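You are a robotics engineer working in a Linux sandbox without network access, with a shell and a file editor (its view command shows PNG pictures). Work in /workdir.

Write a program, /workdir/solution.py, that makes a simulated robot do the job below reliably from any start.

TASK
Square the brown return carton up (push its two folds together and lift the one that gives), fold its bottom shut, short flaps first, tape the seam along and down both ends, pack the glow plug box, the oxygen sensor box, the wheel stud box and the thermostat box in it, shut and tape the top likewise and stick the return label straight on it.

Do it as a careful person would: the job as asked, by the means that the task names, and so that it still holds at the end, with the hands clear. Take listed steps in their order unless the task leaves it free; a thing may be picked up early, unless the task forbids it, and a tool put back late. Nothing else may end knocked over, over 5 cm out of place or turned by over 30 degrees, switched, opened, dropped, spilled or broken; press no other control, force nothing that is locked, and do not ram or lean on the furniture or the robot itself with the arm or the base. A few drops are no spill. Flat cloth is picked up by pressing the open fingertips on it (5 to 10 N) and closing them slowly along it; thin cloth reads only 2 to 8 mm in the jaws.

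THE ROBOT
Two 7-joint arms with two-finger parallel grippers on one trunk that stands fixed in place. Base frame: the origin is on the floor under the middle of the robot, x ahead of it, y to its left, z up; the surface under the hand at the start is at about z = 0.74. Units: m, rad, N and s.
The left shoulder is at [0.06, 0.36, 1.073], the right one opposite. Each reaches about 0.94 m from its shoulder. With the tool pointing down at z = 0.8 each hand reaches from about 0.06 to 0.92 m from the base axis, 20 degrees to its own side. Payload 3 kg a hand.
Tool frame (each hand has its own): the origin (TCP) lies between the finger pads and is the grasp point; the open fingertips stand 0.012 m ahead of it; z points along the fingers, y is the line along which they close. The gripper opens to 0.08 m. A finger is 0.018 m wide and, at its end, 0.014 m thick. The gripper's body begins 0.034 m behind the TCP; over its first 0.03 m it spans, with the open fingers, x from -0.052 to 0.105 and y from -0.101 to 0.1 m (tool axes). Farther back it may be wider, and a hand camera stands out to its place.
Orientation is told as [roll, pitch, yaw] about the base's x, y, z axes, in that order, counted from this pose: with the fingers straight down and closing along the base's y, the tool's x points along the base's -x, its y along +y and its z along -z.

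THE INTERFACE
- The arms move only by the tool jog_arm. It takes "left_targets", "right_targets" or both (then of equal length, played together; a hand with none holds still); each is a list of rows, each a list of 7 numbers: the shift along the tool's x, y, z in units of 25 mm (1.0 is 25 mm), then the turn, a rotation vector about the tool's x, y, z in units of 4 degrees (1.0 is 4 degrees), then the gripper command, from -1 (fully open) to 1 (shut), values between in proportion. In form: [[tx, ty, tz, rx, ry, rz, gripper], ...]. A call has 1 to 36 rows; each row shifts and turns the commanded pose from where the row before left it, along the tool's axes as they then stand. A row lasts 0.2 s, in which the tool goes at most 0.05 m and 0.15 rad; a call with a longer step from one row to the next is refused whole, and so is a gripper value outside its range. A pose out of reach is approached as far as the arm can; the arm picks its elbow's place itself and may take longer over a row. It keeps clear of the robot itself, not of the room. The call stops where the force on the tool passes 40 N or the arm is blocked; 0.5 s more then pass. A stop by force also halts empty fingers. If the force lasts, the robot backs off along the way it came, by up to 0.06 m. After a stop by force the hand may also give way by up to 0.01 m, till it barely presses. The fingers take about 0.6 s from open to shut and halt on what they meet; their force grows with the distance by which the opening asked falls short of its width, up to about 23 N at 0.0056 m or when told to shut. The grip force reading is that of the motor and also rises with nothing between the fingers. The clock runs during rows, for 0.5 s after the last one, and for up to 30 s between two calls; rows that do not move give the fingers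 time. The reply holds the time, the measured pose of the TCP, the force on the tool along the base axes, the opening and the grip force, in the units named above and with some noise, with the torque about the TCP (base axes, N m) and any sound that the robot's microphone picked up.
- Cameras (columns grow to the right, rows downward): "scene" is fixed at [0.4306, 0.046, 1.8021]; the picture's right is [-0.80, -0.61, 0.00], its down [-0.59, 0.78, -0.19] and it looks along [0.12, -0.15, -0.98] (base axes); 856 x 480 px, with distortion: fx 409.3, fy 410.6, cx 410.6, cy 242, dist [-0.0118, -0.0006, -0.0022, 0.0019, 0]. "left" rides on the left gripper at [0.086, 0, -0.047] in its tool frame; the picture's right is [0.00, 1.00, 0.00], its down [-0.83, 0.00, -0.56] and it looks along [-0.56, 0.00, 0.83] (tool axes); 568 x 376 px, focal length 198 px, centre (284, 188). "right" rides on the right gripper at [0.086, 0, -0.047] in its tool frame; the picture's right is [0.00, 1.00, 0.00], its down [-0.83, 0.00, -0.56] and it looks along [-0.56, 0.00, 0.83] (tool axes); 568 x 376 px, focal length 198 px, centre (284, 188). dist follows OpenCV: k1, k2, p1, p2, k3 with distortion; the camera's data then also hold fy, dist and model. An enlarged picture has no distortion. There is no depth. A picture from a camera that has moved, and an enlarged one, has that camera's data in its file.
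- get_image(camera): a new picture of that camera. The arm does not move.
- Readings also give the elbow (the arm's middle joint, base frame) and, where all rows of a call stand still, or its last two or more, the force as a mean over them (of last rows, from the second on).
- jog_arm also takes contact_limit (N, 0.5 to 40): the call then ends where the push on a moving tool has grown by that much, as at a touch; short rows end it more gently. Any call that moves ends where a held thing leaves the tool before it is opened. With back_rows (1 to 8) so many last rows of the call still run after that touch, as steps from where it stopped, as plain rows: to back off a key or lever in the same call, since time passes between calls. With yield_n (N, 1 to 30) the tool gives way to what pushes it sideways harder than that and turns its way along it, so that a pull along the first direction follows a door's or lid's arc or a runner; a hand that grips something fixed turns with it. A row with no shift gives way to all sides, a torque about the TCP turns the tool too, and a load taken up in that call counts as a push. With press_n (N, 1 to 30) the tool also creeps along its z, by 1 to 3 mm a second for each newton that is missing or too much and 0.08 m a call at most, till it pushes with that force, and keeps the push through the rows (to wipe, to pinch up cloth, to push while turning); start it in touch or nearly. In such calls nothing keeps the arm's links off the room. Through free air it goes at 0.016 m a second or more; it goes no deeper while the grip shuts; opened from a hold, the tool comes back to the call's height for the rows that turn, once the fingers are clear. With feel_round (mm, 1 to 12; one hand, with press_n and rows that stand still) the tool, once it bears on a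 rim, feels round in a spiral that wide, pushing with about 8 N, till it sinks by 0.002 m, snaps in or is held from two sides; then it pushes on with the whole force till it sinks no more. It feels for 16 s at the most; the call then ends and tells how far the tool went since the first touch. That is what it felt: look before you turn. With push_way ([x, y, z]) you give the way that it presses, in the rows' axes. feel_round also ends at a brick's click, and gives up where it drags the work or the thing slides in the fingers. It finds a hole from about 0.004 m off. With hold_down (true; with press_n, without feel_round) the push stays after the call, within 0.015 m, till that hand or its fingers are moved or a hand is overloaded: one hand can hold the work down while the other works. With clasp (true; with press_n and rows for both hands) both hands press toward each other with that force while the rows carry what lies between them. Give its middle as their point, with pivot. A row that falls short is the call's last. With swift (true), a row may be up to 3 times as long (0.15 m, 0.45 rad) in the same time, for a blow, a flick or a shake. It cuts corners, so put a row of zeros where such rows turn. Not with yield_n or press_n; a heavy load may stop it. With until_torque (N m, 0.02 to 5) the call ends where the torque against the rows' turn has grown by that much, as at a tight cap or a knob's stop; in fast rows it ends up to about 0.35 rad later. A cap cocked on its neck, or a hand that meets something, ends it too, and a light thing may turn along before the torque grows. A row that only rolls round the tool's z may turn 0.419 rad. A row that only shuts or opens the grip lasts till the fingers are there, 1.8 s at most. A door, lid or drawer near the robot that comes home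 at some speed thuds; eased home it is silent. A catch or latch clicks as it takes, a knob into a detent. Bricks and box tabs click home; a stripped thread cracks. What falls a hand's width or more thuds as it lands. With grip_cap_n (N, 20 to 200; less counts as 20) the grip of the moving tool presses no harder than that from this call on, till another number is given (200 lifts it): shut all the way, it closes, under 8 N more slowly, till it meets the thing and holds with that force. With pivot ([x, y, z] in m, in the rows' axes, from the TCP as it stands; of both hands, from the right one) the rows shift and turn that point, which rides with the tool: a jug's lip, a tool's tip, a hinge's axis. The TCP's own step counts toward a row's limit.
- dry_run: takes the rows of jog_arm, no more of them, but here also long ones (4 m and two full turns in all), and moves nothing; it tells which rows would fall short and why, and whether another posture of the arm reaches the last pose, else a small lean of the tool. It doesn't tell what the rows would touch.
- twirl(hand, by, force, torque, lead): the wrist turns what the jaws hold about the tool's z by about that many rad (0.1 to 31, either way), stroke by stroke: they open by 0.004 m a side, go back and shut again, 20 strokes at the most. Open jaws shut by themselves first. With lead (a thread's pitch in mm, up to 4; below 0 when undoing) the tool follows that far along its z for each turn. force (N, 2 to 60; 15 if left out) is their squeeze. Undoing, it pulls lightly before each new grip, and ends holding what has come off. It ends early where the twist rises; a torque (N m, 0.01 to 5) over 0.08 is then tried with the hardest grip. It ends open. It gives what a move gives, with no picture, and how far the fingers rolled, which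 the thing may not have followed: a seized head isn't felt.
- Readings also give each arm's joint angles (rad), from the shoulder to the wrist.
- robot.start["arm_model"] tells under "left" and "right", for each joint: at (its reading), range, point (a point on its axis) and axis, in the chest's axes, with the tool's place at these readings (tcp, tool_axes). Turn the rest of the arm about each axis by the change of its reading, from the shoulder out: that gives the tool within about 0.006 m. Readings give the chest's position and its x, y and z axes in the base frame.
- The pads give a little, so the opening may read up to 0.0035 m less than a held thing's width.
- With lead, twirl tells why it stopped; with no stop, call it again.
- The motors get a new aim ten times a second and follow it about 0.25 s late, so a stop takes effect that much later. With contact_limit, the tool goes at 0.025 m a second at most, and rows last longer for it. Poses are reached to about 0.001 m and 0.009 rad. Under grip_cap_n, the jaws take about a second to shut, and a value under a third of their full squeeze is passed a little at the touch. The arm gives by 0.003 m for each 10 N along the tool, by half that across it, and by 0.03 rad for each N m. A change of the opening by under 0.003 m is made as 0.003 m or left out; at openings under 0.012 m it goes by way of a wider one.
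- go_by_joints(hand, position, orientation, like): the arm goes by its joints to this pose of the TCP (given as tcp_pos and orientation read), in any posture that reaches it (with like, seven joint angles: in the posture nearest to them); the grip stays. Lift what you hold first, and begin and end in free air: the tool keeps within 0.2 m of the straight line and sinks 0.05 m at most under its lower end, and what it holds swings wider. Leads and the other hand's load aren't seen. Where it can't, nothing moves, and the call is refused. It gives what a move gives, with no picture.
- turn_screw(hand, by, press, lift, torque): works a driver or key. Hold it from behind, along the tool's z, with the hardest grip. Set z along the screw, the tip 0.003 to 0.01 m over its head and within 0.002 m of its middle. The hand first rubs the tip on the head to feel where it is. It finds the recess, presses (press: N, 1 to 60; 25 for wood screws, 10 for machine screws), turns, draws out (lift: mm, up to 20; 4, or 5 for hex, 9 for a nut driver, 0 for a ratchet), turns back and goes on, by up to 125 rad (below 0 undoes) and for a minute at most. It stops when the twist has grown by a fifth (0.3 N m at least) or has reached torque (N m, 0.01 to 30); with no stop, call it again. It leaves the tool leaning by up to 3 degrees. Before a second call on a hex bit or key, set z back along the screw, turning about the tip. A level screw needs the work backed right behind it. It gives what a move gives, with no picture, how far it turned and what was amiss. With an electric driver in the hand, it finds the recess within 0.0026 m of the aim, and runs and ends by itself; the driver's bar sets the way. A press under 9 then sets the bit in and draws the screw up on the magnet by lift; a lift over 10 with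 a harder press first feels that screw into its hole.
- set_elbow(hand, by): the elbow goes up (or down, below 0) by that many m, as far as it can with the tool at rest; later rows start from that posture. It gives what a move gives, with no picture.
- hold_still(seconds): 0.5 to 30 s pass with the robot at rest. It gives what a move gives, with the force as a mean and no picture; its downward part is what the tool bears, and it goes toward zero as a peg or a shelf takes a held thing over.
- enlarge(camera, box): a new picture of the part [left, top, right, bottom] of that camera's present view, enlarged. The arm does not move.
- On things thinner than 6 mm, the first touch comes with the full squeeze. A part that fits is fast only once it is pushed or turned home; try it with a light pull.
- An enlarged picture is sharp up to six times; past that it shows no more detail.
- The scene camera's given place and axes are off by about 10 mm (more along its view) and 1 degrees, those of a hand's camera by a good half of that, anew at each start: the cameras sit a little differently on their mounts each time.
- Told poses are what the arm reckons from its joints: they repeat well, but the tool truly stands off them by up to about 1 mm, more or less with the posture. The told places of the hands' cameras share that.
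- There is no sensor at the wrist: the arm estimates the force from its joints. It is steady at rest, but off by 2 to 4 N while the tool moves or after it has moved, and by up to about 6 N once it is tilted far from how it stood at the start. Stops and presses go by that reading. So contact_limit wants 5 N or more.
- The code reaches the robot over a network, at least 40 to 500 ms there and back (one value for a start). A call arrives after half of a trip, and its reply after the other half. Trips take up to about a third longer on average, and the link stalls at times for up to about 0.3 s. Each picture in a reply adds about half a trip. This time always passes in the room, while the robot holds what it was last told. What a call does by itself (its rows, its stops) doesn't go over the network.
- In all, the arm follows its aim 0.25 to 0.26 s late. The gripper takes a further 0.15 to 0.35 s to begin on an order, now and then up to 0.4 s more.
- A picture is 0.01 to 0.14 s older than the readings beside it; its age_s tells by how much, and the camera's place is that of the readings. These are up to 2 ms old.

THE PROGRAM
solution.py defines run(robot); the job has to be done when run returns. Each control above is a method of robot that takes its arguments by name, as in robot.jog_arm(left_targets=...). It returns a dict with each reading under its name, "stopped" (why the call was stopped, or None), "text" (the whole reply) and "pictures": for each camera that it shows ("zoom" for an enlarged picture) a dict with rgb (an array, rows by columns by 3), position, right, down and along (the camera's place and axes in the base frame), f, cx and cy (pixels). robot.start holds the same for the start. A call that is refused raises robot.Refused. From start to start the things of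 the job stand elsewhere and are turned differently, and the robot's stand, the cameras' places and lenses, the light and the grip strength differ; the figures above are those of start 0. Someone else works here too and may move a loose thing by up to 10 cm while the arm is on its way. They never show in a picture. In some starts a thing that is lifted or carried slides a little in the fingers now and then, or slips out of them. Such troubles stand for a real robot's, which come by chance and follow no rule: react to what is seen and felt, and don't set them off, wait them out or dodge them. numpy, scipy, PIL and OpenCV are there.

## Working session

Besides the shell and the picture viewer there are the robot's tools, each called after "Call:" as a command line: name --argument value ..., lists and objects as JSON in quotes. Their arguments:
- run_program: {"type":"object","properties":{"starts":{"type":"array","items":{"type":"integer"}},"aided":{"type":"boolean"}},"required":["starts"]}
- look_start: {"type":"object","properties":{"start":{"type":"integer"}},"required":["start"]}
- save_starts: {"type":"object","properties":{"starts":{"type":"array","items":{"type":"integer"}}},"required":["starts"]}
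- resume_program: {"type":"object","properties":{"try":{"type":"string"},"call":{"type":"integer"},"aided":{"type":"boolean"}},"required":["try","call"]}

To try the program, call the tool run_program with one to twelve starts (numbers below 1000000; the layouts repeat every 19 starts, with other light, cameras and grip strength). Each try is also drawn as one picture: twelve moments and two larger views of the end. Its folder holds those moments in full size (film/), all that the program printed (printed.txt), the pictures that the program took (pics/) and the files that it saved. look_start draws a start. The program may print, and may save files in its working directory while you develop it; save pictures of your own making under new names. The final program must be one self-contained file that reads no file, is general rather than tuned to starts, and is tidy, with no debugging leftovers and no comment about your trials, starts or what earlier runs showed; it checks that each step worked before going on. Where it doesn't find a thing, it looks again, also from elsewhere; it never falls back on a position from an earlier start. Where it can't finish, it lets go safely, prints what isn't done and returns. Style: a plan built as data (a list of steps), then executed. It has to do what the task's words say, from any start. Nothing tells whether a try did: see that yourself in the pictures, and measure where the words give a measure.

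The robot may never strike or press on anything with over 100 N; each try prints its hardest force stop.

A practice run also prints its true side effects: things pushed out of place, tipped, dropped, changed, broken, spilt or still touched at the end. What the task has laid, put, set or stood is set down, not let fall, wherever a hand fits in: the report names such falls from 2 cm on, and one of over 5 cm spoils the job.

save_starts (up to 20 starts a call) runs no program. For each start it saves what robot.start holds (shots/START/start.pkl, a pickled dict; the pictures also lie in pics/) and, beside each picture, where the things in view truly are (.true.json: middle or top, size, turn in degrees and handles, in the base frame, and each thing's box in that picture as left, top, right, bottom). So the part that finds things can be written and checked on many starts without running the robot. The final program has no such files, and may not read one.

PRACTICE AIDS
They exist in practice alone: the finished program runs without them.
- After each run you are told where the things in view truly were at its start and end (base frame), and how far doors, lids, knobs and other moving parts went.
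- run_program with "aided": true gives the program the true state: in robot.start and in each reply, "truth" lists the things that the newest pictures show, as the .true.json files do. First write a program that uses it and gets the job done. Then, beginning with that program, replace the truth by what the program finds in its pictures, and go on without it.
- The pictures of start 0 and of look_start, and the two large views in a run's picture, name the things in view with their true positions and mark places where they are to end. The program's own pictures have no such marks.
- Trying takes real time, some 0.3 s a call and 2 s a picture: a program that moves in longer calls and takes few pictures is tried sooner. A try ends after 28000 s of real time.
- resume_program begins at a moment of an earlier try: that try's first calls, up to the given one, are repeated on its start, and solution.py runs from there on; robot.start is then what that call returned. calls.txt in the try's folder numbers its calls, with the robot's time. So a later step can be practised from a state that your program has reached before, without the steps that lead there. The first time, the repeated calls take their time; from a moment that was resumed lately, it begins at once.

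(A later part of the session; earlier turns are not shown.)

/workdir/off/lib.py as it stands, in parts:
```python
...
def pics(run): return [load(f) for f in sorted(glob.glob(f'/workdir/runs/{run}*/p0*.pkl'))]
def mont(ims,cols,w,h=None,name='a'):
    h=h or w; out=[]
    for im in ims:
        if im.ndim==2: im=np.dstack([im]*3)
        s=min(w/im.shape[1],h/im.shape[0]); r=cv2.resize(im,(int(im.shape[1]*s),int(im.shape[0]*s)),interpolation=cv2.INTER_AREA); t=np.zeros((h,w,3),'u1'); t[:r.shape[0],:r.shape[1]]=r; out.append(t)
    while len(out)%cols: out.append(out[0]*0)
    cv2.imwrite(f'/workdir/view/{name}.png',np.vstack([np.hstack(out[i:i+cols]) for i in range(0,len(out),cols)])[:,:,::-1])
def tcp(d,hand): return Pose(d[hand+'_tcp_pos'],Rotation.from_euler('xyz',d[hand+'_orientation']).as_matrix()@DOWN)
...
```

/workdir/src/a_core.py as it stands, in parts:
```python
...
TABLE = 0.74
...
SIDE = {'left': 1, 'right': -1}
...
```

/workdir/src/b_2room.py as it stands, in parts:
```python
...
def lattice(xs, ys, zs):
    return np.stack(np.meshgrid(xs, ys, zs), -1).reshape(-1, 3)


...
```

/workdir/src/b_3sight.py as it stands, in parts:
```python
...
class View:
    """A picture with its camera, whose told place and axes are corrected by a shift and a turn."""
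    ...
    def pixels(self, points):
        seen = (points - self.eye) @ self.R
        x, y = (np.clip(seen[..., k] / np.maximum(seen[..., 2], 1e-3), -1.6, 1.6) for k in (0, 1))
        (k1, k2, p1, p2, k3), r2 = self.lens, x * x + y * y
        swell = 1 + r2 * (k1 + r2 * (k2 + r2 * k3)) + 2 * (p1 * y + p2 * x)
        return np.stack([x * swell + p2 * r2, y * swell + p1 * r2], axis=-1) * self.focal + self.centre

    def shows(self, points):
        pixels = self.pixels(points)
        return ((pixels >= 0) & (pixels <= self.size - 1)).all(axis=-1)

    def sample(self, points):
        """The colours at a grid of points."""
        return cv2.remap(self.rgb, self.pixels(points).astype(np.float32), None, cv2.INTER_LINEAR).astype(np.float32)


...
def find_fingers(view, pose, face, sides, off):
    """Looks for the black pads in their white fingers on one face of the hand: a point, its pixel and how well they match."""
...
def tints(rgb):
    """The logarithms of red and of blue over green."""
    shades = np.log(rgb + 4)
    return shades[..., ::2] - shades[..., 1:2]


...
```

Call:
run_program --starts '[102,103,105,106,108,109,113,115]' --aided true

```text
start 102: the program ran to its end; ended at 18 s after 28 calls; force stops 0; side effects: none; picture: runs/087_start102/film.png
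truly, at the start (base frame, m): brown return carton middle [0.631, -0.091, 0.742], turned -91.0 degrees; glow plug box middle [0.407, -0.154, 0.754], turned 36.0 degrees; brown return carton inside top [0.586, -0.09, 0.828], turned -91.0 degrees; oxygen sensor box middle [0.484, 0.095, 0.762], turned -94.0 degrees; wheel stud box middle [0.397, 0.2, 0.76], turned -68.0 degrees; thermostat box middle [0.423, -0.03, 0.765], turned -48.0 degrees; return label middle [0.632, 0.117, 0.815], turned -69.0 degrees; brown return carton back bottom flap middle [0.533, -0.259, 0.752], turned to 0.0 degrees (shut 90.0, open 0.0); label feeder middle [0.656, 0.126, 0.777], turned -69.0 degrees; brown return carton back wall middle [0.627, -0.261, 0.752], turned to 178.0 degrees (shut 90.0, open 0.0); brown return carton front bottom flap middle [0.537, -0.089, 0.742], turned to 0.0 degrees (shut 90.0, open 0.0); brown return carton left bottom flap middle [0.542, -0.054, 0.749], turned to 0.0 degrees (shut 90.0, open 0.0); brown return carton back top flap middle [0.721, -0.263, 0.752], turned to 0.0 degrees (shut 90.0, open 0.0); brown return carton left wall middle [0.632, -0.056, 0.749], turned to 2.0 degrees (shut 90.0, open 0.0); brown return carton front top flap middle [0.725, -0.093, 0.742], turned to 0.0 degrees (shut 90.0, open 0.0); brown return carton left top flap middle [0.722, -0.058, 0.749], turned to 0.0 degrees (shut 90.0, open 0.0)
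truly, at the end (base frame, m): glow plug box middle [0.407, -0.154, 0.754], turned 36.0 degrees; brown return carton inside top [0.586, -0.09, 0.828], turned -91.0 degrees; oxygen sensor box middle [0.484, 0.095, 0.762], turned -94.0 degrees; wheel stud box middle [0.397, 0.2, 0.76], turned -68.0 degrees; thermostat box middle [0.423, -0.03, 0.765], turned -48.0 degrees; return label middle [0.632, 0.117, 0.815], turned -69.0 degrees
truly, parts that move: brown return carton back bottom flap turns from 90 (shut) to 0 (open) degrees: 0 at the start, 0 to 0 on the way, 0 at the end; brown return carton back wall turns from 90 (shut) to 0 (open) degrees: 178 at the start, 178 to 178 on the way, 178 at the end; brown return carton front bottom flap turns from 90 (shut) to 0 (open) degrees: 0 at the start, 0 to 0 on the way, 0 at the end; brown return carton left bottom flap turns from 90 (shut) to 0 (open) degrees: 0 at the start, 0 to 0 on the way, 0 at the end; brown return carton back top flap turns from 90 (shut) to 0 (open) degrees: 0 at the start, 0 to 0 on the way, 0 at the end; brown return carton left wall turns from 90 (shut) to 0 (open) degrees: 2 at the start, 2 to 2 on the way, 2 at the end; brown return carton front top flap turns from 90 (shut) to 0 (open) degrees: 0 at the start, 0 to 0 on the way, 0 at the end; brown return carton left top flap turns from 90 (shut) to 0 (open) degrees: 0 at the start, 0 to 0 on the way, 0 at the end

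start 103: the program ran to its end; ended at 30 s after 28 calls; force stops 0; side effects: none; picture: runs/087_start103/film.png
truly, at the start (base frame, m): brown return carton middle [0.742, -0.166, 0.742], turned -93.0 degrees; glow plug box middle [0.603, 0.112, 0.754], turned -115.0 degrees; brown return carton inside top [0.698, -0.164, 0.828], turned -93.0 degrees; oxygen sensor box middle [0.635, 0.235, 0.762], turned -16.0 degrees; wheel stud box middle [0.738, 0.109, 0.76], turned 43.0 degrees; thermostat box middle [0.726, 0.011, 0.765], turned -116.0 degrees; return label middle [0.874, 0.045, 0.815], turned -105.0 degrees; brown return carton back bottom flap middle [0.64, -0.331, 0.752], turned to 0.0 degrees (shut 90.0, open 0.0); brown return carton front bottom flap middle [0.649, -0.161, 0.742], turned to 0.0 degrees (shut 90.0, open 0.0); brown return carton left bottom flap middle [0.654, -0.126, 0.749], turned to 0.0 degrees (shut 90.0, open 0.0); label feeder middle [0.9, 0.039, 0.777], turned -105.0 degrees; brown return carton back wall middle [0.734, -0.336, 0.752], turned to 178.0 degrees (shut 90.0, open 0.0); brown return carton left wall middle [0.744, -0.131, 0.749], turned to 2.0 degrees (shut 90.0, open 0.0); brown return carton back top flap middle [0.827, -0.341, 0.752], turned to 0.0 degrees (shut 90.0, open 0.0); brown return carton front top flap middle [0.836, -0.171, 0.742], turned to 0.0 degrees (shut 90.0, open 0.0); brown return carton left top flap middle [0.834, -0.136, 0.749], turned to 0.0 degrees (shut 90.0, open 0.0)
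truly, at the end (base frame, m): glow plug box middle [0.603, 0.112, 0.754], turned -115.0 degrees; brown return carton inside top [0.698, -0.164, 0.828], turned -93.0 degrees; oxygen sensor box middle [0.635, 0.235, 0.762], turned -16.0 degrees; wheel stud box middle [0.738, 0.109, 0.76], turned 43.0 degrees; thermostat box middle [0.726, 0.011, 0.765], turned -116.0 degrees; return label middle [0.874, 0.045, 0.815], turned -105.0 degrees
truly, parts that move: brown return carton back bottom flap turns from 90 (shut) to 0 (open) degrees: 0 at the start, 0 to 0 on the way, 0 at the end; brown return carton front bottom flap turns from 90 (shut) to 0 (open) degrees: 0 at the start, 0 to 0 on the way, 0 at the end; brown return carton left bottom flap turns from 90 (shut) to 0 (open) degrees: 0 at the start, 0 to 0 on the way, 0 at the end; brown return carton back wall turns from 90 (shut) to 0 (open) degrees: 178 at the start, 178 to 178 on the way, 178 at the end; brown return carton left wall turns from 90 (shut) to 0 (open) degrees: 2 at the start, 2 to 2 on the way, 2 at the end; brown return carton back top flap turns from 90 (shut) to 0 (open) degrees: 0 at the start, 0 to 0 on the way, 0 at the end; brown return carton front top flap turns from 90 (shut) to 0 (open) degrees: 0 at the start, 0 to 0 on the way, 0 at the end; brown return carton left top flap turns from 90 (shut) to 0 (open) degrees: 0 at the start, 0 to 0 on the way, 0 at the end

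start 105: the program ran to its end; ended at 21 s after 28 calls; force stops 0; side effects: none; picture: runs/087_start105/film.png
truly, at the start (base frame, m): brown return carton middle [0.69, -0.203, 0.742], turned -74.0 degrees; glow plug box middle [0.593, 0.064, 0.754], turned -88.0 degrees; brown return carton inside top [0.647, -0.216, 0.828], turned -74.0 degrees; oxygen sensor box middle [0.706, 0.0, 0.762], turned 163.0 degrees; wheel stud box middle [0.717, 0.093, 0.76], turned 92.0 degrees; thermostat box middle [0.681, 0.289, 0.765], turned 15.0 degrees; return label middle [0.83, 0.093, 0.815], turned -88.0 degrees; brown return carton front bottom flap middle [0.6, -0.23, 0.742], turned to 0.0 degrees (shut 90.0, open 0.0); brown return carton back bottom flap middle [0.648, -0.393, 0.752], turned to 0.0 degrees (shut 90.0, open 0.0); brown return carton left bottom flap middle [0.594, -0.195, 0.749], turned to 0.0 degrees (shut 90.0, open 0.0); brown return carton back wall middle [0.738, -0.366, 0.752], turned to 178.0 degrees (shut 90.0, open 0.0); brown return carton left wall middle [0.68, -0.169, 0.749], turned to 2.0 degrees (shut 90.0, open 0.0); brown return carton right bottom flap middle [0.662, -0.425, 0.745], turned to -0.0 degrees (shut 90.0, open 0.0); brown return carton right wall middle [0.748, -0.4, 0.745], turned to 2.0 degrees (shut 90.0, open 0.0); label feeder middle [0.856, 0.094, 0.777], turned -88.0 degrees; brown return carton front top flap middle [0.78, -0.176, 0.742], turned to 0.0 degrees (shut 90.0, open 0.0)
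truly, at the end (base frame, m): brown return carton middle [0.69, -0.203, 0.742], turned -74.0 degrees; glow plug box middle [0.593, 0.064, 0.754], turned -88.0 degrees; brown return carton inside top [0.647, -0.216, 0.828], turned -74.0 degrees; oxygen sensor box middle [0.706, 0.0, 0.762], turned 163.0 degrees; wheel stud box middle [0.717, 0.093, 0.76], turned 92.0 degrees; thermostat box middle [0.681, 0.289, 0.765], turned 15.0 degrees; return label middle [0.83, 0.093, 0.815], turned -88.0 degrees
truly, parts that move: brown return carton front bottom flap turns from 90 (shut) to 0 (open) degrees: 0 at the start, 0 to 0 on the way, 0 at the end; brown return carton back bottom flap turns from 90 (shut) to 0 (open) degrees: 0 at the start, 0 to 0 on the way, 0 at the end; brown return carton left bottom flap turns from 90 (shut) to 0 (open) degrees: 0 at the start, 0 to 0 on the way, 0 at the end; brown return carton back wall turns from 90 (shut) to 0 (open) degrees: 178 at the start, 178 to 178 on the way, 178 at the end; brown return carton left wall turns from 90 (shut) to 0 (open) degrees: 2 at the start, 2 to 2 on the way, 2 at the end; brown return carton right bottom flap turns from 90 (shut) to 0 (open) degrees: -0 at the start, -0 to -0 on the way, -0 at the end; brown return carton right wall turns from 90 (shut) to 0 (open) degrees: 2 at the start, 2 to 2 on the way, 2 at the end; brown return carton front top flap turns from 90 (shut) to 0 (open) degrees: 0 at the start, 0 to 0 on the way, 0 at the end

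start 106: the program ran to its end; ended at 17 s after 29 calls; force stops 0; side effects: none; picture: runs/087_start106/film.png
truly, at the start (base frame, m): glow plug box middle [0.549, 0.073, 0.754], turned 160.0 degrees; brown return carton inside top [0.404, -0.129, 0.828], turned -76.0 degrees; oxygen sensor box middle [0.541, 0.168, 0.762], turned 164.0 degrees; wheel stud box middle [0.408, 0.153, 0.76], turned 14.0 degrees; thermostat box middle [0.533, 0.304, 0.765], turned -162.0 degrees; return label middle [0.689, 0.082, 0.815], turned -118.0 degrees; brown return carton back top flap middle [0.579, -0.261, 0.752], turned to 0.0 degrees (shut 90.0, open 0.0); label feeder middle [0.712, 0.069, 0.777], turned -118.0 degrees; brown return carton back wall middle [0.488, -0.284, 0.752], turned to 178.0 degrees (shut 90.0, open 0.0); brown return carton front top flap middle [0.539, -0.096, 0.742], turned to 0.0 degrees (shut 90.0, open 0.0); brown return carton left top flap middle [0.527, -0.063, 0.749], turned to 0.0 degrees (shut 90.0, open 0.0); leaflet middle [0.936, -0.191, 0.873], turned -87.0 degrees; red tape gun middle [0.633, -0.507, 0.769], turned 32.0 degrees; brown return carton left wall middle [0.439, -0.085, 0.749], turned to 2.0 degrees (shut 90.0, open 0.0); brown return carton back bottom flap middle [0.397, -0.306, 0.752], turned to 0.0 degrees (shut 90.0, open 0.0); brown return carton front bottom flap middle [0.356, -0.141, 0.742], turned to 0.0 degrees (shut 90.0, open 0.0)
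truly, at the end (base frame, m): brown return carton middle [0.447, -0.119, 0.742], turned -76.0 degrees; glow plug box middle [0.549, 0.073, 0.754], turned 160.0 degrees; brown return carton inside top [0.404, -0.129, 0.828], turned -76.0 degrees; oxygen sensor box middle [0.541, 0.168, 0.762], turned 164.0 degrees; wheel stud box middle [0.408, 0.153, 0.76], turned 14.0 degrees; thermostat box middle [0.533, 0.304, 0.765], turned -162.0 degrees; return label middle [0.689, 0.082, 0.815], turned -118.0 degrees
truly, parts that move: brown return carton back top flap turns from 90 (shut) to 0 (open) degrees: 0 at the start, 0 to 0 on the way, 0 at the end; brown return carton back wall turns from 90 (shut) to 0 (open) degrees: 178 at the start, 178 to 178 on the way, 178 at the end; brown return carton front top flap turns from 90 (shut) to 0 (open) degrees: 0 at the start, 0 to 0 on the way, 0 at the end; brown return carton left top flap turns from 90 (shut) to 0 (open) degrees: 0 at the start, 0 to 0 on the way, 0 at the end; brown return carton left wall turns from 90 (shut) to 0 (open) degrees: 2 at the start, 2 to 2 on the way, 2 at the end; brown return carton back bottom flap turns from 90 (shut) to 0 (open) degrees: 0 at the start, 0 to 0 on the way, 0 at the end; brown return carton front bottom flap turns from 90 (shut) to 0 (open) degrees: 0 at the start, 0 to 0 on the way, 0 at the end; brown return carton left bottom flap turns from 90 (shut) to 0 (open) degrees: 0 at the start, 0 to 0 on the way, 0 at the end

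start 108: the program ran to its end; ended at 18 s after 28 calls; force stops 0; side effects: none; picture: runs/087_start108/film.png
truly, at the start (base frame, m): brown return carton middle [0.702, -0.158, 0.742], turned -113.0 degrees; glow plug box middle [0.691, 0.306, 0.754], turned -58.0 degrees; brown return carton inside top [0.66, -0.141, 0.828], turned -113.0 degrees; oxygen sensor box middle [0.644, 0.052, 0.762], turned 179.0 degrees; wheel stud box middle [0.585, 0.16, 0.76], turned -109.0 degrees; thermostat box middle [0.715, 0.186, 0.765], turned -84.0 degrees; return label middle [0.851, 0.106, 0.815], turned -86.0 degrees; brown return carton back bottom flap middle [0.55, -0.279, 0.752], turned to 0.0 degrees (shut 90.0, open 0.0); brown return carton back wall middle [0.636, -0.315, 0.752], turned to 178.0 degrees (shut 90.0, open 0.0); brown return carton front bottom flap middle [0.615, -0.122, 0.742], turned to 0.0 degrees (shut 90.0, open 0.0); brown return carton left bottom flap middle [0.632, -0.091, 0.749], turned to 0.0 degrees (shut 90.0, open 0.0); brown return carton back top flap middle [0.723, -0.351, 0.752], turned to 0.0 degrees (shut 90.0, open 0.0); brown return carton left wall middle [0.715, -0.126, 0.749], turned to 2.0 degrees (shut 90.0, open 0.0); brown return carton front top flap middle [0.788, -0.194, 0.742], turned to 0.0 degrees (shut 90.0, open 0.0); label feeder middle [0.877, 0.108, 0.777], turned -86.0 degrees; brown return carton left top flap middle [0.798, -0.16, 0.749], turned to 0.0 degrees (shut 90.0, open 0.0)
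truly, at the end (base frame, m): glow plug box middle [0.691, 0.306, 0.754], turned -58.0 degrees; brown return carton inside top [0.66, -0.141, 0.828], turned -113.0 degrees; oxygen sensor box middle [0.644, 0.052, 0.762], turned 179.0 degrees; wheel stud box middle [0.585, 0.16, 0.76], turned -109.0 degrees; thermostat box middle [0.715, 0.186, 0.765], turned -84.0 degrees; return label middle [0.851, 0.106, 0.815], turned -86.0 degrees
truly, parts that move: brown return carton back bottom flap turns from 90 (shut) to 0 (open) degrees: 0 at the start, 0 to 0 on the way, 0 at the end; brown return carton back wall turns from 90 (shut) to 0 (open) degrees: 178 at the start, 178 to 178 on the way, 178 at the end; brown return carton front bottom flap turns from 90 (shut) to 0 (open) degrees: 0 at the start, 0 to 0 on the way, 0 at the end; brown return carton left bottom flap turns from 90 (shut) to 0 (open) degrees: 0 at the start, 0 to 0 on the way, 0 at the end; brown return carton back top flap turns from 90 (shut) to 0 (open) degrees: 0 at the start, 0 to 0 on the way, 0 at the end; brown return carton left wall turns from 90 (shut) to 0 (open) degrees: 2 at the start, 2 to 2 on the way, 2 at the end; brown return carton front top flap turns from 90 (shut) to 0 (open) degrees: 0 at the start, 0 to 0 on the way, 0 at the end; brown return carton left top flap turns from 90 (shut) to 0 (open) degrees: 0 at the start, 0 to 0 on the way, 0 at the end

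start 109: the program ran to its end; ended at 30 s after 28 calls; force stops 0; side effects: none; picture: runs/087_start109/film.png
truly, at the start (base frame, m): brown return carton middle [0.567, -0.111, 0.742], turned -81.0 degrees; glow plug box middle [0.603, 0.12, 0.754], turned -102.0 degrees; brown return carton inside top [0.523, -0.118, 0.828], turned -81.0 degrees; oxygen sensor box middle [0.524, 0.293, 0.762], turned -149.0 degrees; wheel stud box middle [0.646, 0.28, 0.76], turned -98.0 degrees; thermostat box middle [0.512, 0.183, 0.765], turned 178.0 degrees; return label middle [0.737, 0.144, 0.815], turned -100.0 degrees; label feeder middle [0.763, 0.139, 0.777], turned -100.0 degrees; brown return carton back top flap middle [0.687, -0.264, 0.752], turned to 0.0 degrees (shut 90.0, open 0.0); brown return carton front top flap middle [0.66, -0.097, 0.742], turned to 0.0 degrees (shut 90.0, open 0.0); brown return carton left top flap middle [0.651, -0.062, 0.749], turned to 0.0 degrees (shut 90.0, open 0.0); brown return carton back wall middle [0.594, -0.279, 0.752], turned to 178.0 degrees (shut 90.0, open 0.0); brown return carton left wall middle [0.562, -0.077, 0.749], turned to 2.0 degrees (shut 90.0, open 0.0); brown return carton back bottom flap middle [0.501, -0.294, 0.752], turned to 0.0 degrees (shut 90.0, open 0.0); brown return carton left bottom flap middle [0.473, -0.091, 0.749], turned to 0.0 degrees (shut 90.0, open 0.0); brown return carton front bottom flap middle [0.475, -0.126, 0.742], turned to 0.0 degrees (shut 90.0, open 0.0)
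truly, at the end (base frame, m): brown return carton middle [0.567, -0.111, 0.742], turned -81.0 degrees; glow plug box middle [0.603, 0.12, 0.754], turned -102.0 degrees; brown return carton inside top [0.523, -0.118, 0.828], turned -81.0 degrees; oxygen sensor box middle [0.524, 0.293, 0.762], turned -149.0 degrees; wheel stud box middle [0.646, 0.28, 0.76], turned -98.0 degrees; thermostat box middle [0.512, 0.183, 0.765], turned 178.0 degrees; return label middle [0.737, 0.144, 0.815], turned -100.0 degrees
truly, parts that move: brown return carton back top flap turns from 90 (shut) to 0 (open) degrees: 0 at the start, 0 to 0 on the way, 0 at the end; brown return carton front top flap turns from 90 (shut) to 0 (open) degrees: 0 at the start, 0 to 0 on the way, 0 at the end; brown return carton left top flap turns from 90 (shut) to 0 (open) degrees: 0 at the start, 0 to 0 on the way, 0 at the end; brown return carton back wall turns from 90 (shut) to 0 (open) degrees: 178 at the start, 178 to 178 on the way, 178 at the end; brown return carton left wall turns from 90 (shut) to 0 (open) degrees: 2 at the start, 2 to 2 on the way, 2 at the end; brown return carton back bottom flap turns from 90 (shut) to 0 (open) degrees: 0 at the start, 0 to 0 on the way, 0 at the end; brown return carton left bottom flap turns from 90 (shut) to 0 (open) degrees: 0 at the start, 0 to 0 on the way, 0 at the end; brown return carton front bottom flap turns from 90 (shut) to 0 (open) degrees: 0 at the start, 0 to 0 on the way, 0 at the end

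start 113: the program ran to its end; ended at 17 s after 28 calls; force stops 0; side effects: none; picture: runs/087_start113/film.png
truly, at the start (base frame, m): brown return carton middle [0.715, -0.202, 0.742], turned -88.0 degrees; glow plug box middle [0.56, -0.023, 0.754], turned 100.0 degrees; brown return carton inside top [0.671, -0.203, 0.828], turned -88.0 degrees; oxygen sensor box middle [0.707, 0.001, 0.762], turned -104.0 degrees; wheel stud box middle [0.623, 0.236, 0.76], turned -153.0 degrees; thermostat box middle [0.721, 0.183, 0.765], turned -163.0 degrees; return label middle [0.829, 0.089, 0.815], turned -117.0 degrees; brown return carton back bottom flap middle [0.626, -0.374, 0.752], turned to 0.0 degrees (shut 90.0, open 0.0); brown return carton front bottom flap middle [0.622, -0.204, 0.742], turned to 0.0 degrees (shut 90.0, open 0.0); brown return carton left bottom flap middle [0.625, -0.169, 0.749], turned to 0.0 degrees (shut 90.0, open 0.0); brown return carton back wall middle [0.72, -0.372, 0.752], turned to 178.0 degrees (shut 90.0, open 0.0); label feeder middle [0.852, 0.077, 0.777], turned -117.0 degrees; brown return carton left wall middle [0.714, -0.167, 0.749], turned to 2.0 degrees (shut 90.0, open 0.0); brown return carton back top flap middle [0.814, -0.369, 0.752], turned to 0.0 degrees (shut 90.0, open 0.0); brown return carton front top flap middle [0.809, -0.199, 0.742], turned to 0.0 degrees (shut 90.0, open 0.0); brown return carton left top flap middle [0.804, -0.164, 0.749], turned to 0.0 degrees (shut 90.0, open 0.0)
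truly, at the end (base frame, m): glow plug box middle [0.56, -0.023, 0.754], turned 100.0 degrees; brown return carton inside top [0.671, -0.203, 0.828], turned -88.0 degrees; oxygen sensor box middle [0.707, 0.001, 0.762], turned -104.0 degrees; wheel stud box middle [0.623, 0.236, 0.76], turned -153.0 degrees; thermostat box middle [0.721, 0.183, 0.765], turned -163.0 degrees; return label middle [0.829, 0.089, 0.815], turned -117.0 degrees
truly, parts that move: brown return carton back bottom flap turns from 90 (shut) to 0 (open) degrees: 0 at the start, 0 to 0 on the way, 0 at the end; brown return carton front bottom flap turns from 90 (shut) to 0 (open) degrees: 0 at the start, 0 to 0 on the way, 0 at the end; brown return carton left bottom flap turns from 90 (shut) to 0 (open) degrees: 0 at the start, 0 to 0 on the way, 0 at the end; brown return carton back wall turns from 90 (shut) to 0 (open) degrees: 178 at the start, 178 to 178 on the way, 178 at the end; brown return carton left wall turns from 90 (shut) to 0 (open) degrees: 2 at the start, 2 to 2 on the way, 2 at the end; brown return carton back top flap turns from 90 (shut) to 0 (open) degrees: 0 at the start, 0 to 0 on the way, 0 at the end; brown return carton front top flap turns from 90 (shut) to 0 (open) degrees: 0 at the start, 0 to 0 on the way, 0 at the end; brown return carton left top flap turns from 90 (shut) to 0 (open) degrees: 0 at the start, 0 to 0 on the way, 0 at the end

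start 115: the program ran to its end; ended at 19 s after 29 calls; force stops 0; side effects: none; picture: runs/087_start115/film.png
truly, at the start (base frame, m): brown return carton middle [0.7, -0.065, 0.742], turned -90.0 degrees; glow plug box middle [0.552, 0.184, 0.754], turned 175.0 degrees; brown return carton inside top [0.655, -0.065, 0.828], turned -90.0 degrees; oxygen sensor box middle [0.688, 0.144, 0.762], turned -120.0 degrees; wheel stud box middle [0.594, 0.322, 0.76], turned -155.0 degrees; thermostat box middle [0.68, 0.349, 0.765], turned -151.0 degrees; return label middle [0.805, 0.195, 0.815], turned -90.0 degrees; brown return carton back bottom flap middle [0.606, -0.235, 0.752], turned to 0.0 degrees (shut 90.0, open 0.0); brown return carton back wall middle [0.7, -0.235, 0.752], turned to 178.0 degrees (shut 90.0, open 0.0); brown return carton front bottom flap middle [0.606, -0.065, 0.742], turned to 0.0 degrees (shut 90.0, open 0.0); brown return carton left bottom flap middle [0.61, -0.03, 0.749], turned to 0.0 degrees (shut 90.0, open 0.0); brown return carton left wall middle [0.7, -0.03, 0.749], turned to 2.0 degrees (shut 90.0, open 0.0); brown return carton back top flap middle [0.794, -0.235, 0.752], turned to 0.0 degrees (shut 90.0, open 0.0); brown return carton front top flap middle [0.794, -0.065, 0.742], turned to 0.0 degrees (shut 90.0, open 0.0); brown return carton left top flap middle [0.79, -0.03, 0.749], turned to 0.0 degrees (shut 90.0, open 0.0); red tape gun middle [0.714, -0.488, 0.769], turned 5.0 degrees
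truly, at the end (base frame, m): brown return carton middle [0.7, -0.065, 0.742], turned -90.0 degrees; glow plug box middle [0.552, 0.184, 0.754], turned 175.0 degrees; brown return carton inside top [0.655, -0.065, 0.828], turned -90.0 degrees; oxygen sensor box middle [0.688, 0.144, 0.762], turned -120.0 degrees; wheel stud box middle [0.594, 0.322, 0.76], turned -155.0 degrees; thermostat box middle [0.68, 0.349, 0.765], turned -151.0 degrees; return label middle [0.805, 0.195, 0.815], turned -90.0 degrees
truly, parts that move: brown return carton back bottom flap turns from 90 (shut) to 0 (open) degrees: 0 at the start, 0 to 0 on the way, 0 at the end; brown return carton back wall turns from 90 (shut) to 0 (open) degrees: 178 at the start, 178 to 178 on the way, 178 at the end; brown return carton front bottom flap turns from 90 (shut) to 0 (open) degrees: 0 at the start, 0 to 0 on the way, 0 at the end; brown return carton left bottom flap turns from 90 (shut) to 0 (open) degrees: 0 at the start, 0 to 0 on the way, 0 at the end; brown return carton left wall turns from 90 (shut) to 0 (open) degrees: 2 at the start, 2 to 2 on the way, 2 at the end; brown return carton back top flap turns from 90 (shut) to 0 (open) degrees: 0 at the start, 0 to 0 on the way, 0 at the end; brown return carton front top flap turns from 90 (shut) to 0 (open) degrees: 0 at the start, 0 to 0 on the way, 0 at the end; brown return carton left top flap turns from 90 (shut) to 0 (open) degrees: 0 at the start, 0 to 0 on the way, 0 at the end
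```

```bash
cd /workdir; cat runs/087*/log.txt | grep -v END | cut -c1-170 | head; python3 - <<'E'
exec(open('off/lib.py').read())
ims=[]
for r in ('087_start102','087_start103'):
    P=pics(r)
    ims+=[d['pic']['rgb'][::-1,::-1] for d in P if d['tag'] in ('v0','v2')]
print({k:v for k,v in P[1]['pic'].items() if k!='rgb'})
print({k:v for k,v in P[3]['pic'].items() if k!='rgb'},P[3]['pic']['rgb'].shape,P[3]['kw'])
ims+=[P[k]['pic']['rgb'][::-1,::-1] for k in (3,4,6,7)]
mont(ims,4,400,265)
E
```

```text
{'position': array([0.48, 0.2 , 1.25]), 'right': array([ 0.,  1., -0.]), 'down': array([ 0.92, -0.  ,  0.38]), 'along': array([ 0.38, -0.  , -0.92]), 'f': 197.7, 'cx': 284.0, 'cy': 188.0, 'age_s': 0.05}
{'position': array([0.48, 0.2 , 1.25]), 'right': array([ 0.,  1., -0.]), 'down': array([ 0.92, -0.  ,  0.38]), 'along': array([ 0.38, -0.  , -0.92]), 'f': 965.6, 'cx': 457.4, 'cy': 332.1, 'age_s': 0.031} (376, 568, 3) {'camera': 'left', 'box': [210, 120, 287, 197]}
```

View /workdir/view/a.png

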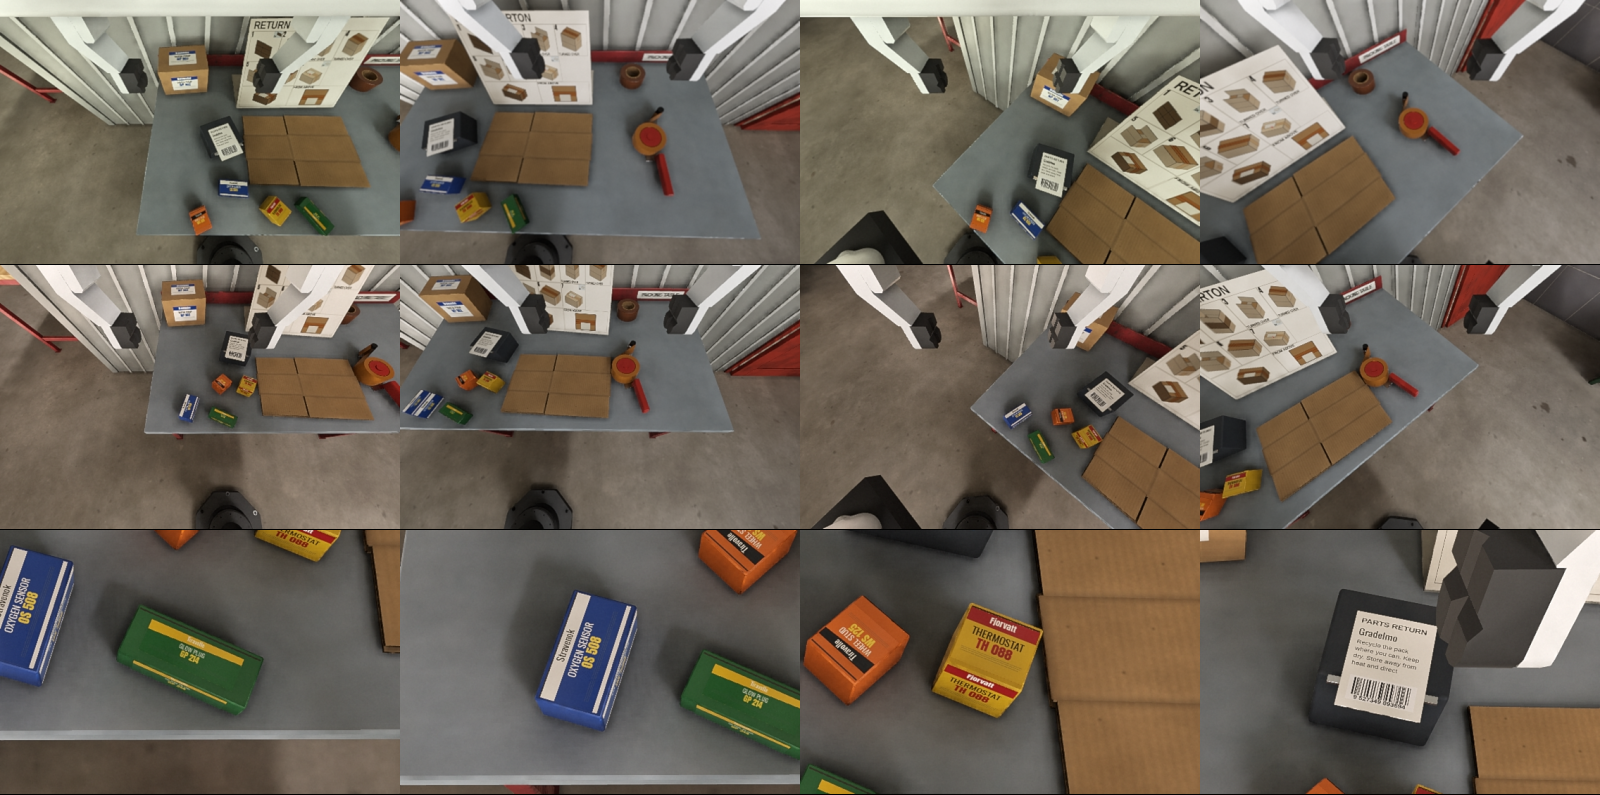

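```bash
cd /workdir && cat > off/h1.py <<'E'
exec(open('off/lib.py').read())
import itertools,time
def matches(a,b):
    sift=cv2.SIFT_create(contrastThreshold=0.02,enable_precise_upscale=True)
    (ka,da),(kb,db)=(sift.detectAndCompute(cv2.cvtColor(p['rgb'],cv2.COLOR_RGB2GRAY),None) for p in (a,b))
    good=[m for m,n in cv2.BFMatcher().knnMatch(da,db,k=2) if m.distance<0.7*n.distance]
    P=np.array([[ka[m.queryIdx].pt,kb[m.trainIdx].pt] for m in good])
    return P[np.linalg.norm(P[:,0]-P[:,1],axis=1)>4]
def rays(v,px):
    d=np.c_[(px-v.centre)/v.focal,np.ones(len(px))]@v.R.T; return d/np.linalg.norm(d,axis=1,keepdims=True)
def epi(va,vb,P):
    a,b=rays(va,P[:,0]),rays(vb,P[:,1]); n=np.cross(vb.eye-va.eye,a)
    return (n*b).sum(1)/np.linalg.norm(n,axis=1)*va.focal[0]
def calib(ds,hand,use,fingers=True,tz=None):
    pairs=[]
    for i,j in itertools.combinations(use,2):
        a,b=ds[i]['pic'],ds[j]['pic']; P=M[i,j]; P=P[np.abs(epi(View(a,np.zeros(6)),View(b,np.zeros(6)),P))<12]; pairs.append((a,b,P))
    def misses(c):
        r=[epi(View(a,c),View(b,c),P)/0.4 for a,b,P in pairs]
        for pic,point,pixel in S:
            r.append((View(pic,c).pixels(point)-pixel)/0.5)
        return np.concatenate(r+[c[:3]/0.006,c[3:]/(0.5*D)])
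    c=least_squares(misses,np.zeros(6),x_scale=0.01,loss='soft_l1').x
    f=least_squares(misses,c,x_scale=0.01,loss='cauchy')
    return f.x,[len(p[2]) for p in pairs],np.median(np.abs(f.fun))*0.4,f.fun[-6-2*len(S):-6][:4]*0.5
if __name__=='__main__':
  OUT={}
  for r in sorted(glob.glob('runs/087*')):
    P=pics(r[5:])
    for hand in SIDE:
        ds=[d for d in P if d['kw']['camera']==hand and d['tag'][0]=='v']
        t0=time.time()
        M={(i,j):matches(ds[i]['pic'],ds[j]['pic']) for i,j in itertools.combinations(range(5),2)}
        S=[]
        for d in ds[:2]:
            for side in (1,-1):
                point,pixel,m=find_fingers(View(d['pic'],np.zeros(6)),tcp(d,hand),1,(side,),side*d[hand+'_finger_gap']/2)
                if m>0.6: S.append((d['pic'],point,pixel))
        c,n,med,fr=calib(ds,hand,range(5)); c2=calib(ds,hand,(0,1,3))[0]; c3=calib(ds,hand,())[0]
        u=np.r_[[1000]*3,[1/D]*3]
        print(r[-3:],hand[0],np.round(c*u,1),sum(n),'%.2f'%med,np.round(fr,1),'3v',np.round((c2-c)*u,1))
        OUT[r[5:],hand]=(c,c2,c3)
  pickle.dump(OUT,open('off/cal087.pkl','wb'))
E
python3 -c "import cv2;print(cv2.__version__)"; time python3 off/h1.py
```

```text
4.12.0
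102 l [-2.4  3.7 -4.1 -0.7  0.3 -0.1] 453 0.22 [-0.6  0.1  5.2 -0.4] 3v [ 1.3  1.1  2.4  0.  -0.1  0.1]
102 r [ 1.1  0.8 11.5 -0.2  0.8 -0.8] 620 0.27 [-0.2 -0.1  3.8  0.2] 3v [ 0.6  0.7  1.3  0.  -0.  -0.1]
103 l [-4.6 -1.9 -0.8 -0.4 -0.1  0.2] 333 0.28 [-0.1 -0.3  0.1  0.2] 3v [ 0.2  0.1  0.3 -0.1 -0.   0.2]
103 r [ 2.9 -9.6  5.5 -0.3  0.5 -0.8] 354 0.26 [-0.3  0.   0.1 -0.7] 3v [ 0.   0.5  0.2  0.  -0.   0. ]
105 l [-6.5  4.  10.1  0.5  0.  -0.1] 541 0.29 [-0.3  1.3  7.   1.8] 3v [ 2.   1.2  2.3 -0.  -0.3  0.4]
105 r [ 2.   0.7 -4.3 -0.   0.   0.4] 335 0.21 [-7.3  0.9  0.3 -0.2] 3v [-1.9  1.9  3.2  0.   0.2 -0.3]
106 l [-9.9  2.1 -1.6 -0.8  0.4 -0.2] 409 0.26 [-6.7 -0.4  3.4 -1.4] 3v [ 0.3  1.6  4.1  0.1 -0.1  0.4]
106 r [ 5.  -0.1 17.4  0.3  0.4 -0.4] 300 0.34 [0.1 0.  8.5 3.9] 3v [ 1.3  1.4  2.3  0.  -0.1 -0.1]
108 l [ 0.9  5.3 10.1 -0.1 -0.3 -0.3] 368 0.23 [-8.2  2.6  6.   0. ] 3v [-0.2  2.3  4.4  0.1 -0.1  0.3]
108 r [ 0.7  2.2 -2.1  0.3 -0.3 -0. ] 233 0.22 [-0.   0.1  0.6  0.5] 3v [ 0.   0.1  0.1  0.   0.  -0. ]
109 l [-7.4 -3.7 -2.7 -0.7 -0.6  0.4] 564 0.25 [-4.6 -0.2 -0.2  0. ] 3v [-0.7  0.9  1.5  0.1  0.1 -0. ]
109 r [ 8.4 -1.6  7.3  0.5  0.4 -0.5] 208 0.55 [ 0.1  0.2  1.6 -0.9] 3v [ 0.   0.1  0.1 -0.  -0.  -0. ]
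113 l [ 1.   0.8 -5.1  0.5 -0.1  0.3] 233 0.26 [ 0.3 -0.1  0.1 -0.3] 3v [ 0.2  0.2 -0.1  0.1 -0.   0.1]
113 r [-0.3  7.4  9.8  0.6  0.2 -0. ] 532 0.24 [-0.1  0.5  3.  -0.1] 3v [ 0.7  0.6  1.   0.1 -0.1  0. ]
115 l [-0.8  3.2 -7.6 -0.1 -0.  -0. ] 284 0.23 [-7.   0.1  4.4 -0.1] 3v [-0.2  2.4  5.2  0.2 -0.   0.1]
115 r [-0.2  2.9 15.9  0.2  0.2 -0.1] 307 0.31 [-0.1  1.5  4.6  2.6] 3v [ 0.6  1.   1.8  0.  -0.   0.1]
real	0m18.168s
user	0m22.352s
sys	0m1.554s
```

```bash
cd /workdir && python3 - <<'E'
exec(open('off/lib.py').read())
for r in ('087_start102','087_start106','087_start109'):
    P=pics(r); base={d['kw']['camera']:View(d['pic'],np.zeros(6)) for d in P if d['tag']=='v0'}
    s=''
    for d in P:
        if 'box' in d['kw']:
            v=View(d['pic'],np.zeros(6)); w=base[d['kw']['camera']]
            px=lattice(np.linspace(0,567,40),np.linspace(0,375,30),[1]); pts=(v.eye+np.c_[(px[:,:2]-v.centre)/v.focal,px[:,2]]@v.R.T)[None]
            k=w.shows(pts); s+=str(np.round(np.median(v.sample(pts)[k]/(w.sample(pts)[k]+1e-3),axis=0),2))
    print(s)
    strip = lattice(np.linspace(0.56, 0.8, 26), np.linspace(-0.7, 0.3, 101), [TABLE])[None]
    for h in SIDE:
        s=''
        for d in P:
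            if d['tag'][:1]=='v' and d['kw']['camera']==h:
                v=View(d['pic'],np.zeros(6)); tb=v.sample(strip)[v.shows(strip)]; tb=tb[np.linalg.norm(tints(tb),axis=1)<0.25]; s+=f"{np.median(tints(tb),axis=0)} {np.median(tb):.0f} "
        print(h,s)
E
```

```text
[1.2 1.2 1.2][1.13 1.13 1.14][1.15 1.15 1.15][1.21 1.22 1.23][1.1 1.1 1.1][1.18 1.19 1.19]
left [-0.05 -0.07] 90 [-0.04 -0.09] 99 [-0.05 -0.08] 78 [-0.05 -0.08] 90 [-0.05 -0.08] 91 
right [-0.03  0.  ] 84 [-0.01  0.  ] 81 [-0.03  0.  ] 87 [-0.03  0.  ] 90 [-0.03  0.  ] 93 
[1.1  1.11 1.11][1.07 1.07 1.07][1.09 1.09 1.09][1.07 1.07 1.07][1.2 1.2 1.2][1.1 1.1 1.1][1.12 1.12 1.12]
left [-0.04  0.03] 95 [-0.04  0.  ] 97 [-0.04  0.02] 91 [-0.04  0.01] 89 [-0.05  0.02] 88 
right [-0.02  0.  ] 100 [0.   0.01] 103 [-0.01  0.  ] 105 [-0.01  0.  ] 100 [-0.01  0.01] 106 
[1.11 1.12 1.12][1.14 1.15 1.14][1.11 1.11 1.11][1.1 1.1 1.1][1.09 1.09 1.09][1.15 1.16 1.16]
left [ 0.   -0.01] 80 [ 0.02 -0.04] 87 [ 0.   -0.02] 75 [ 0.01 -0.02] 74 [ 0.   -0.01] 85 
right [-0.01  0.01] 86 [0. 0.] 84 [-0.01  0.01] 91 [0. 0.] 79 [-0.01  0.01] 89 
```

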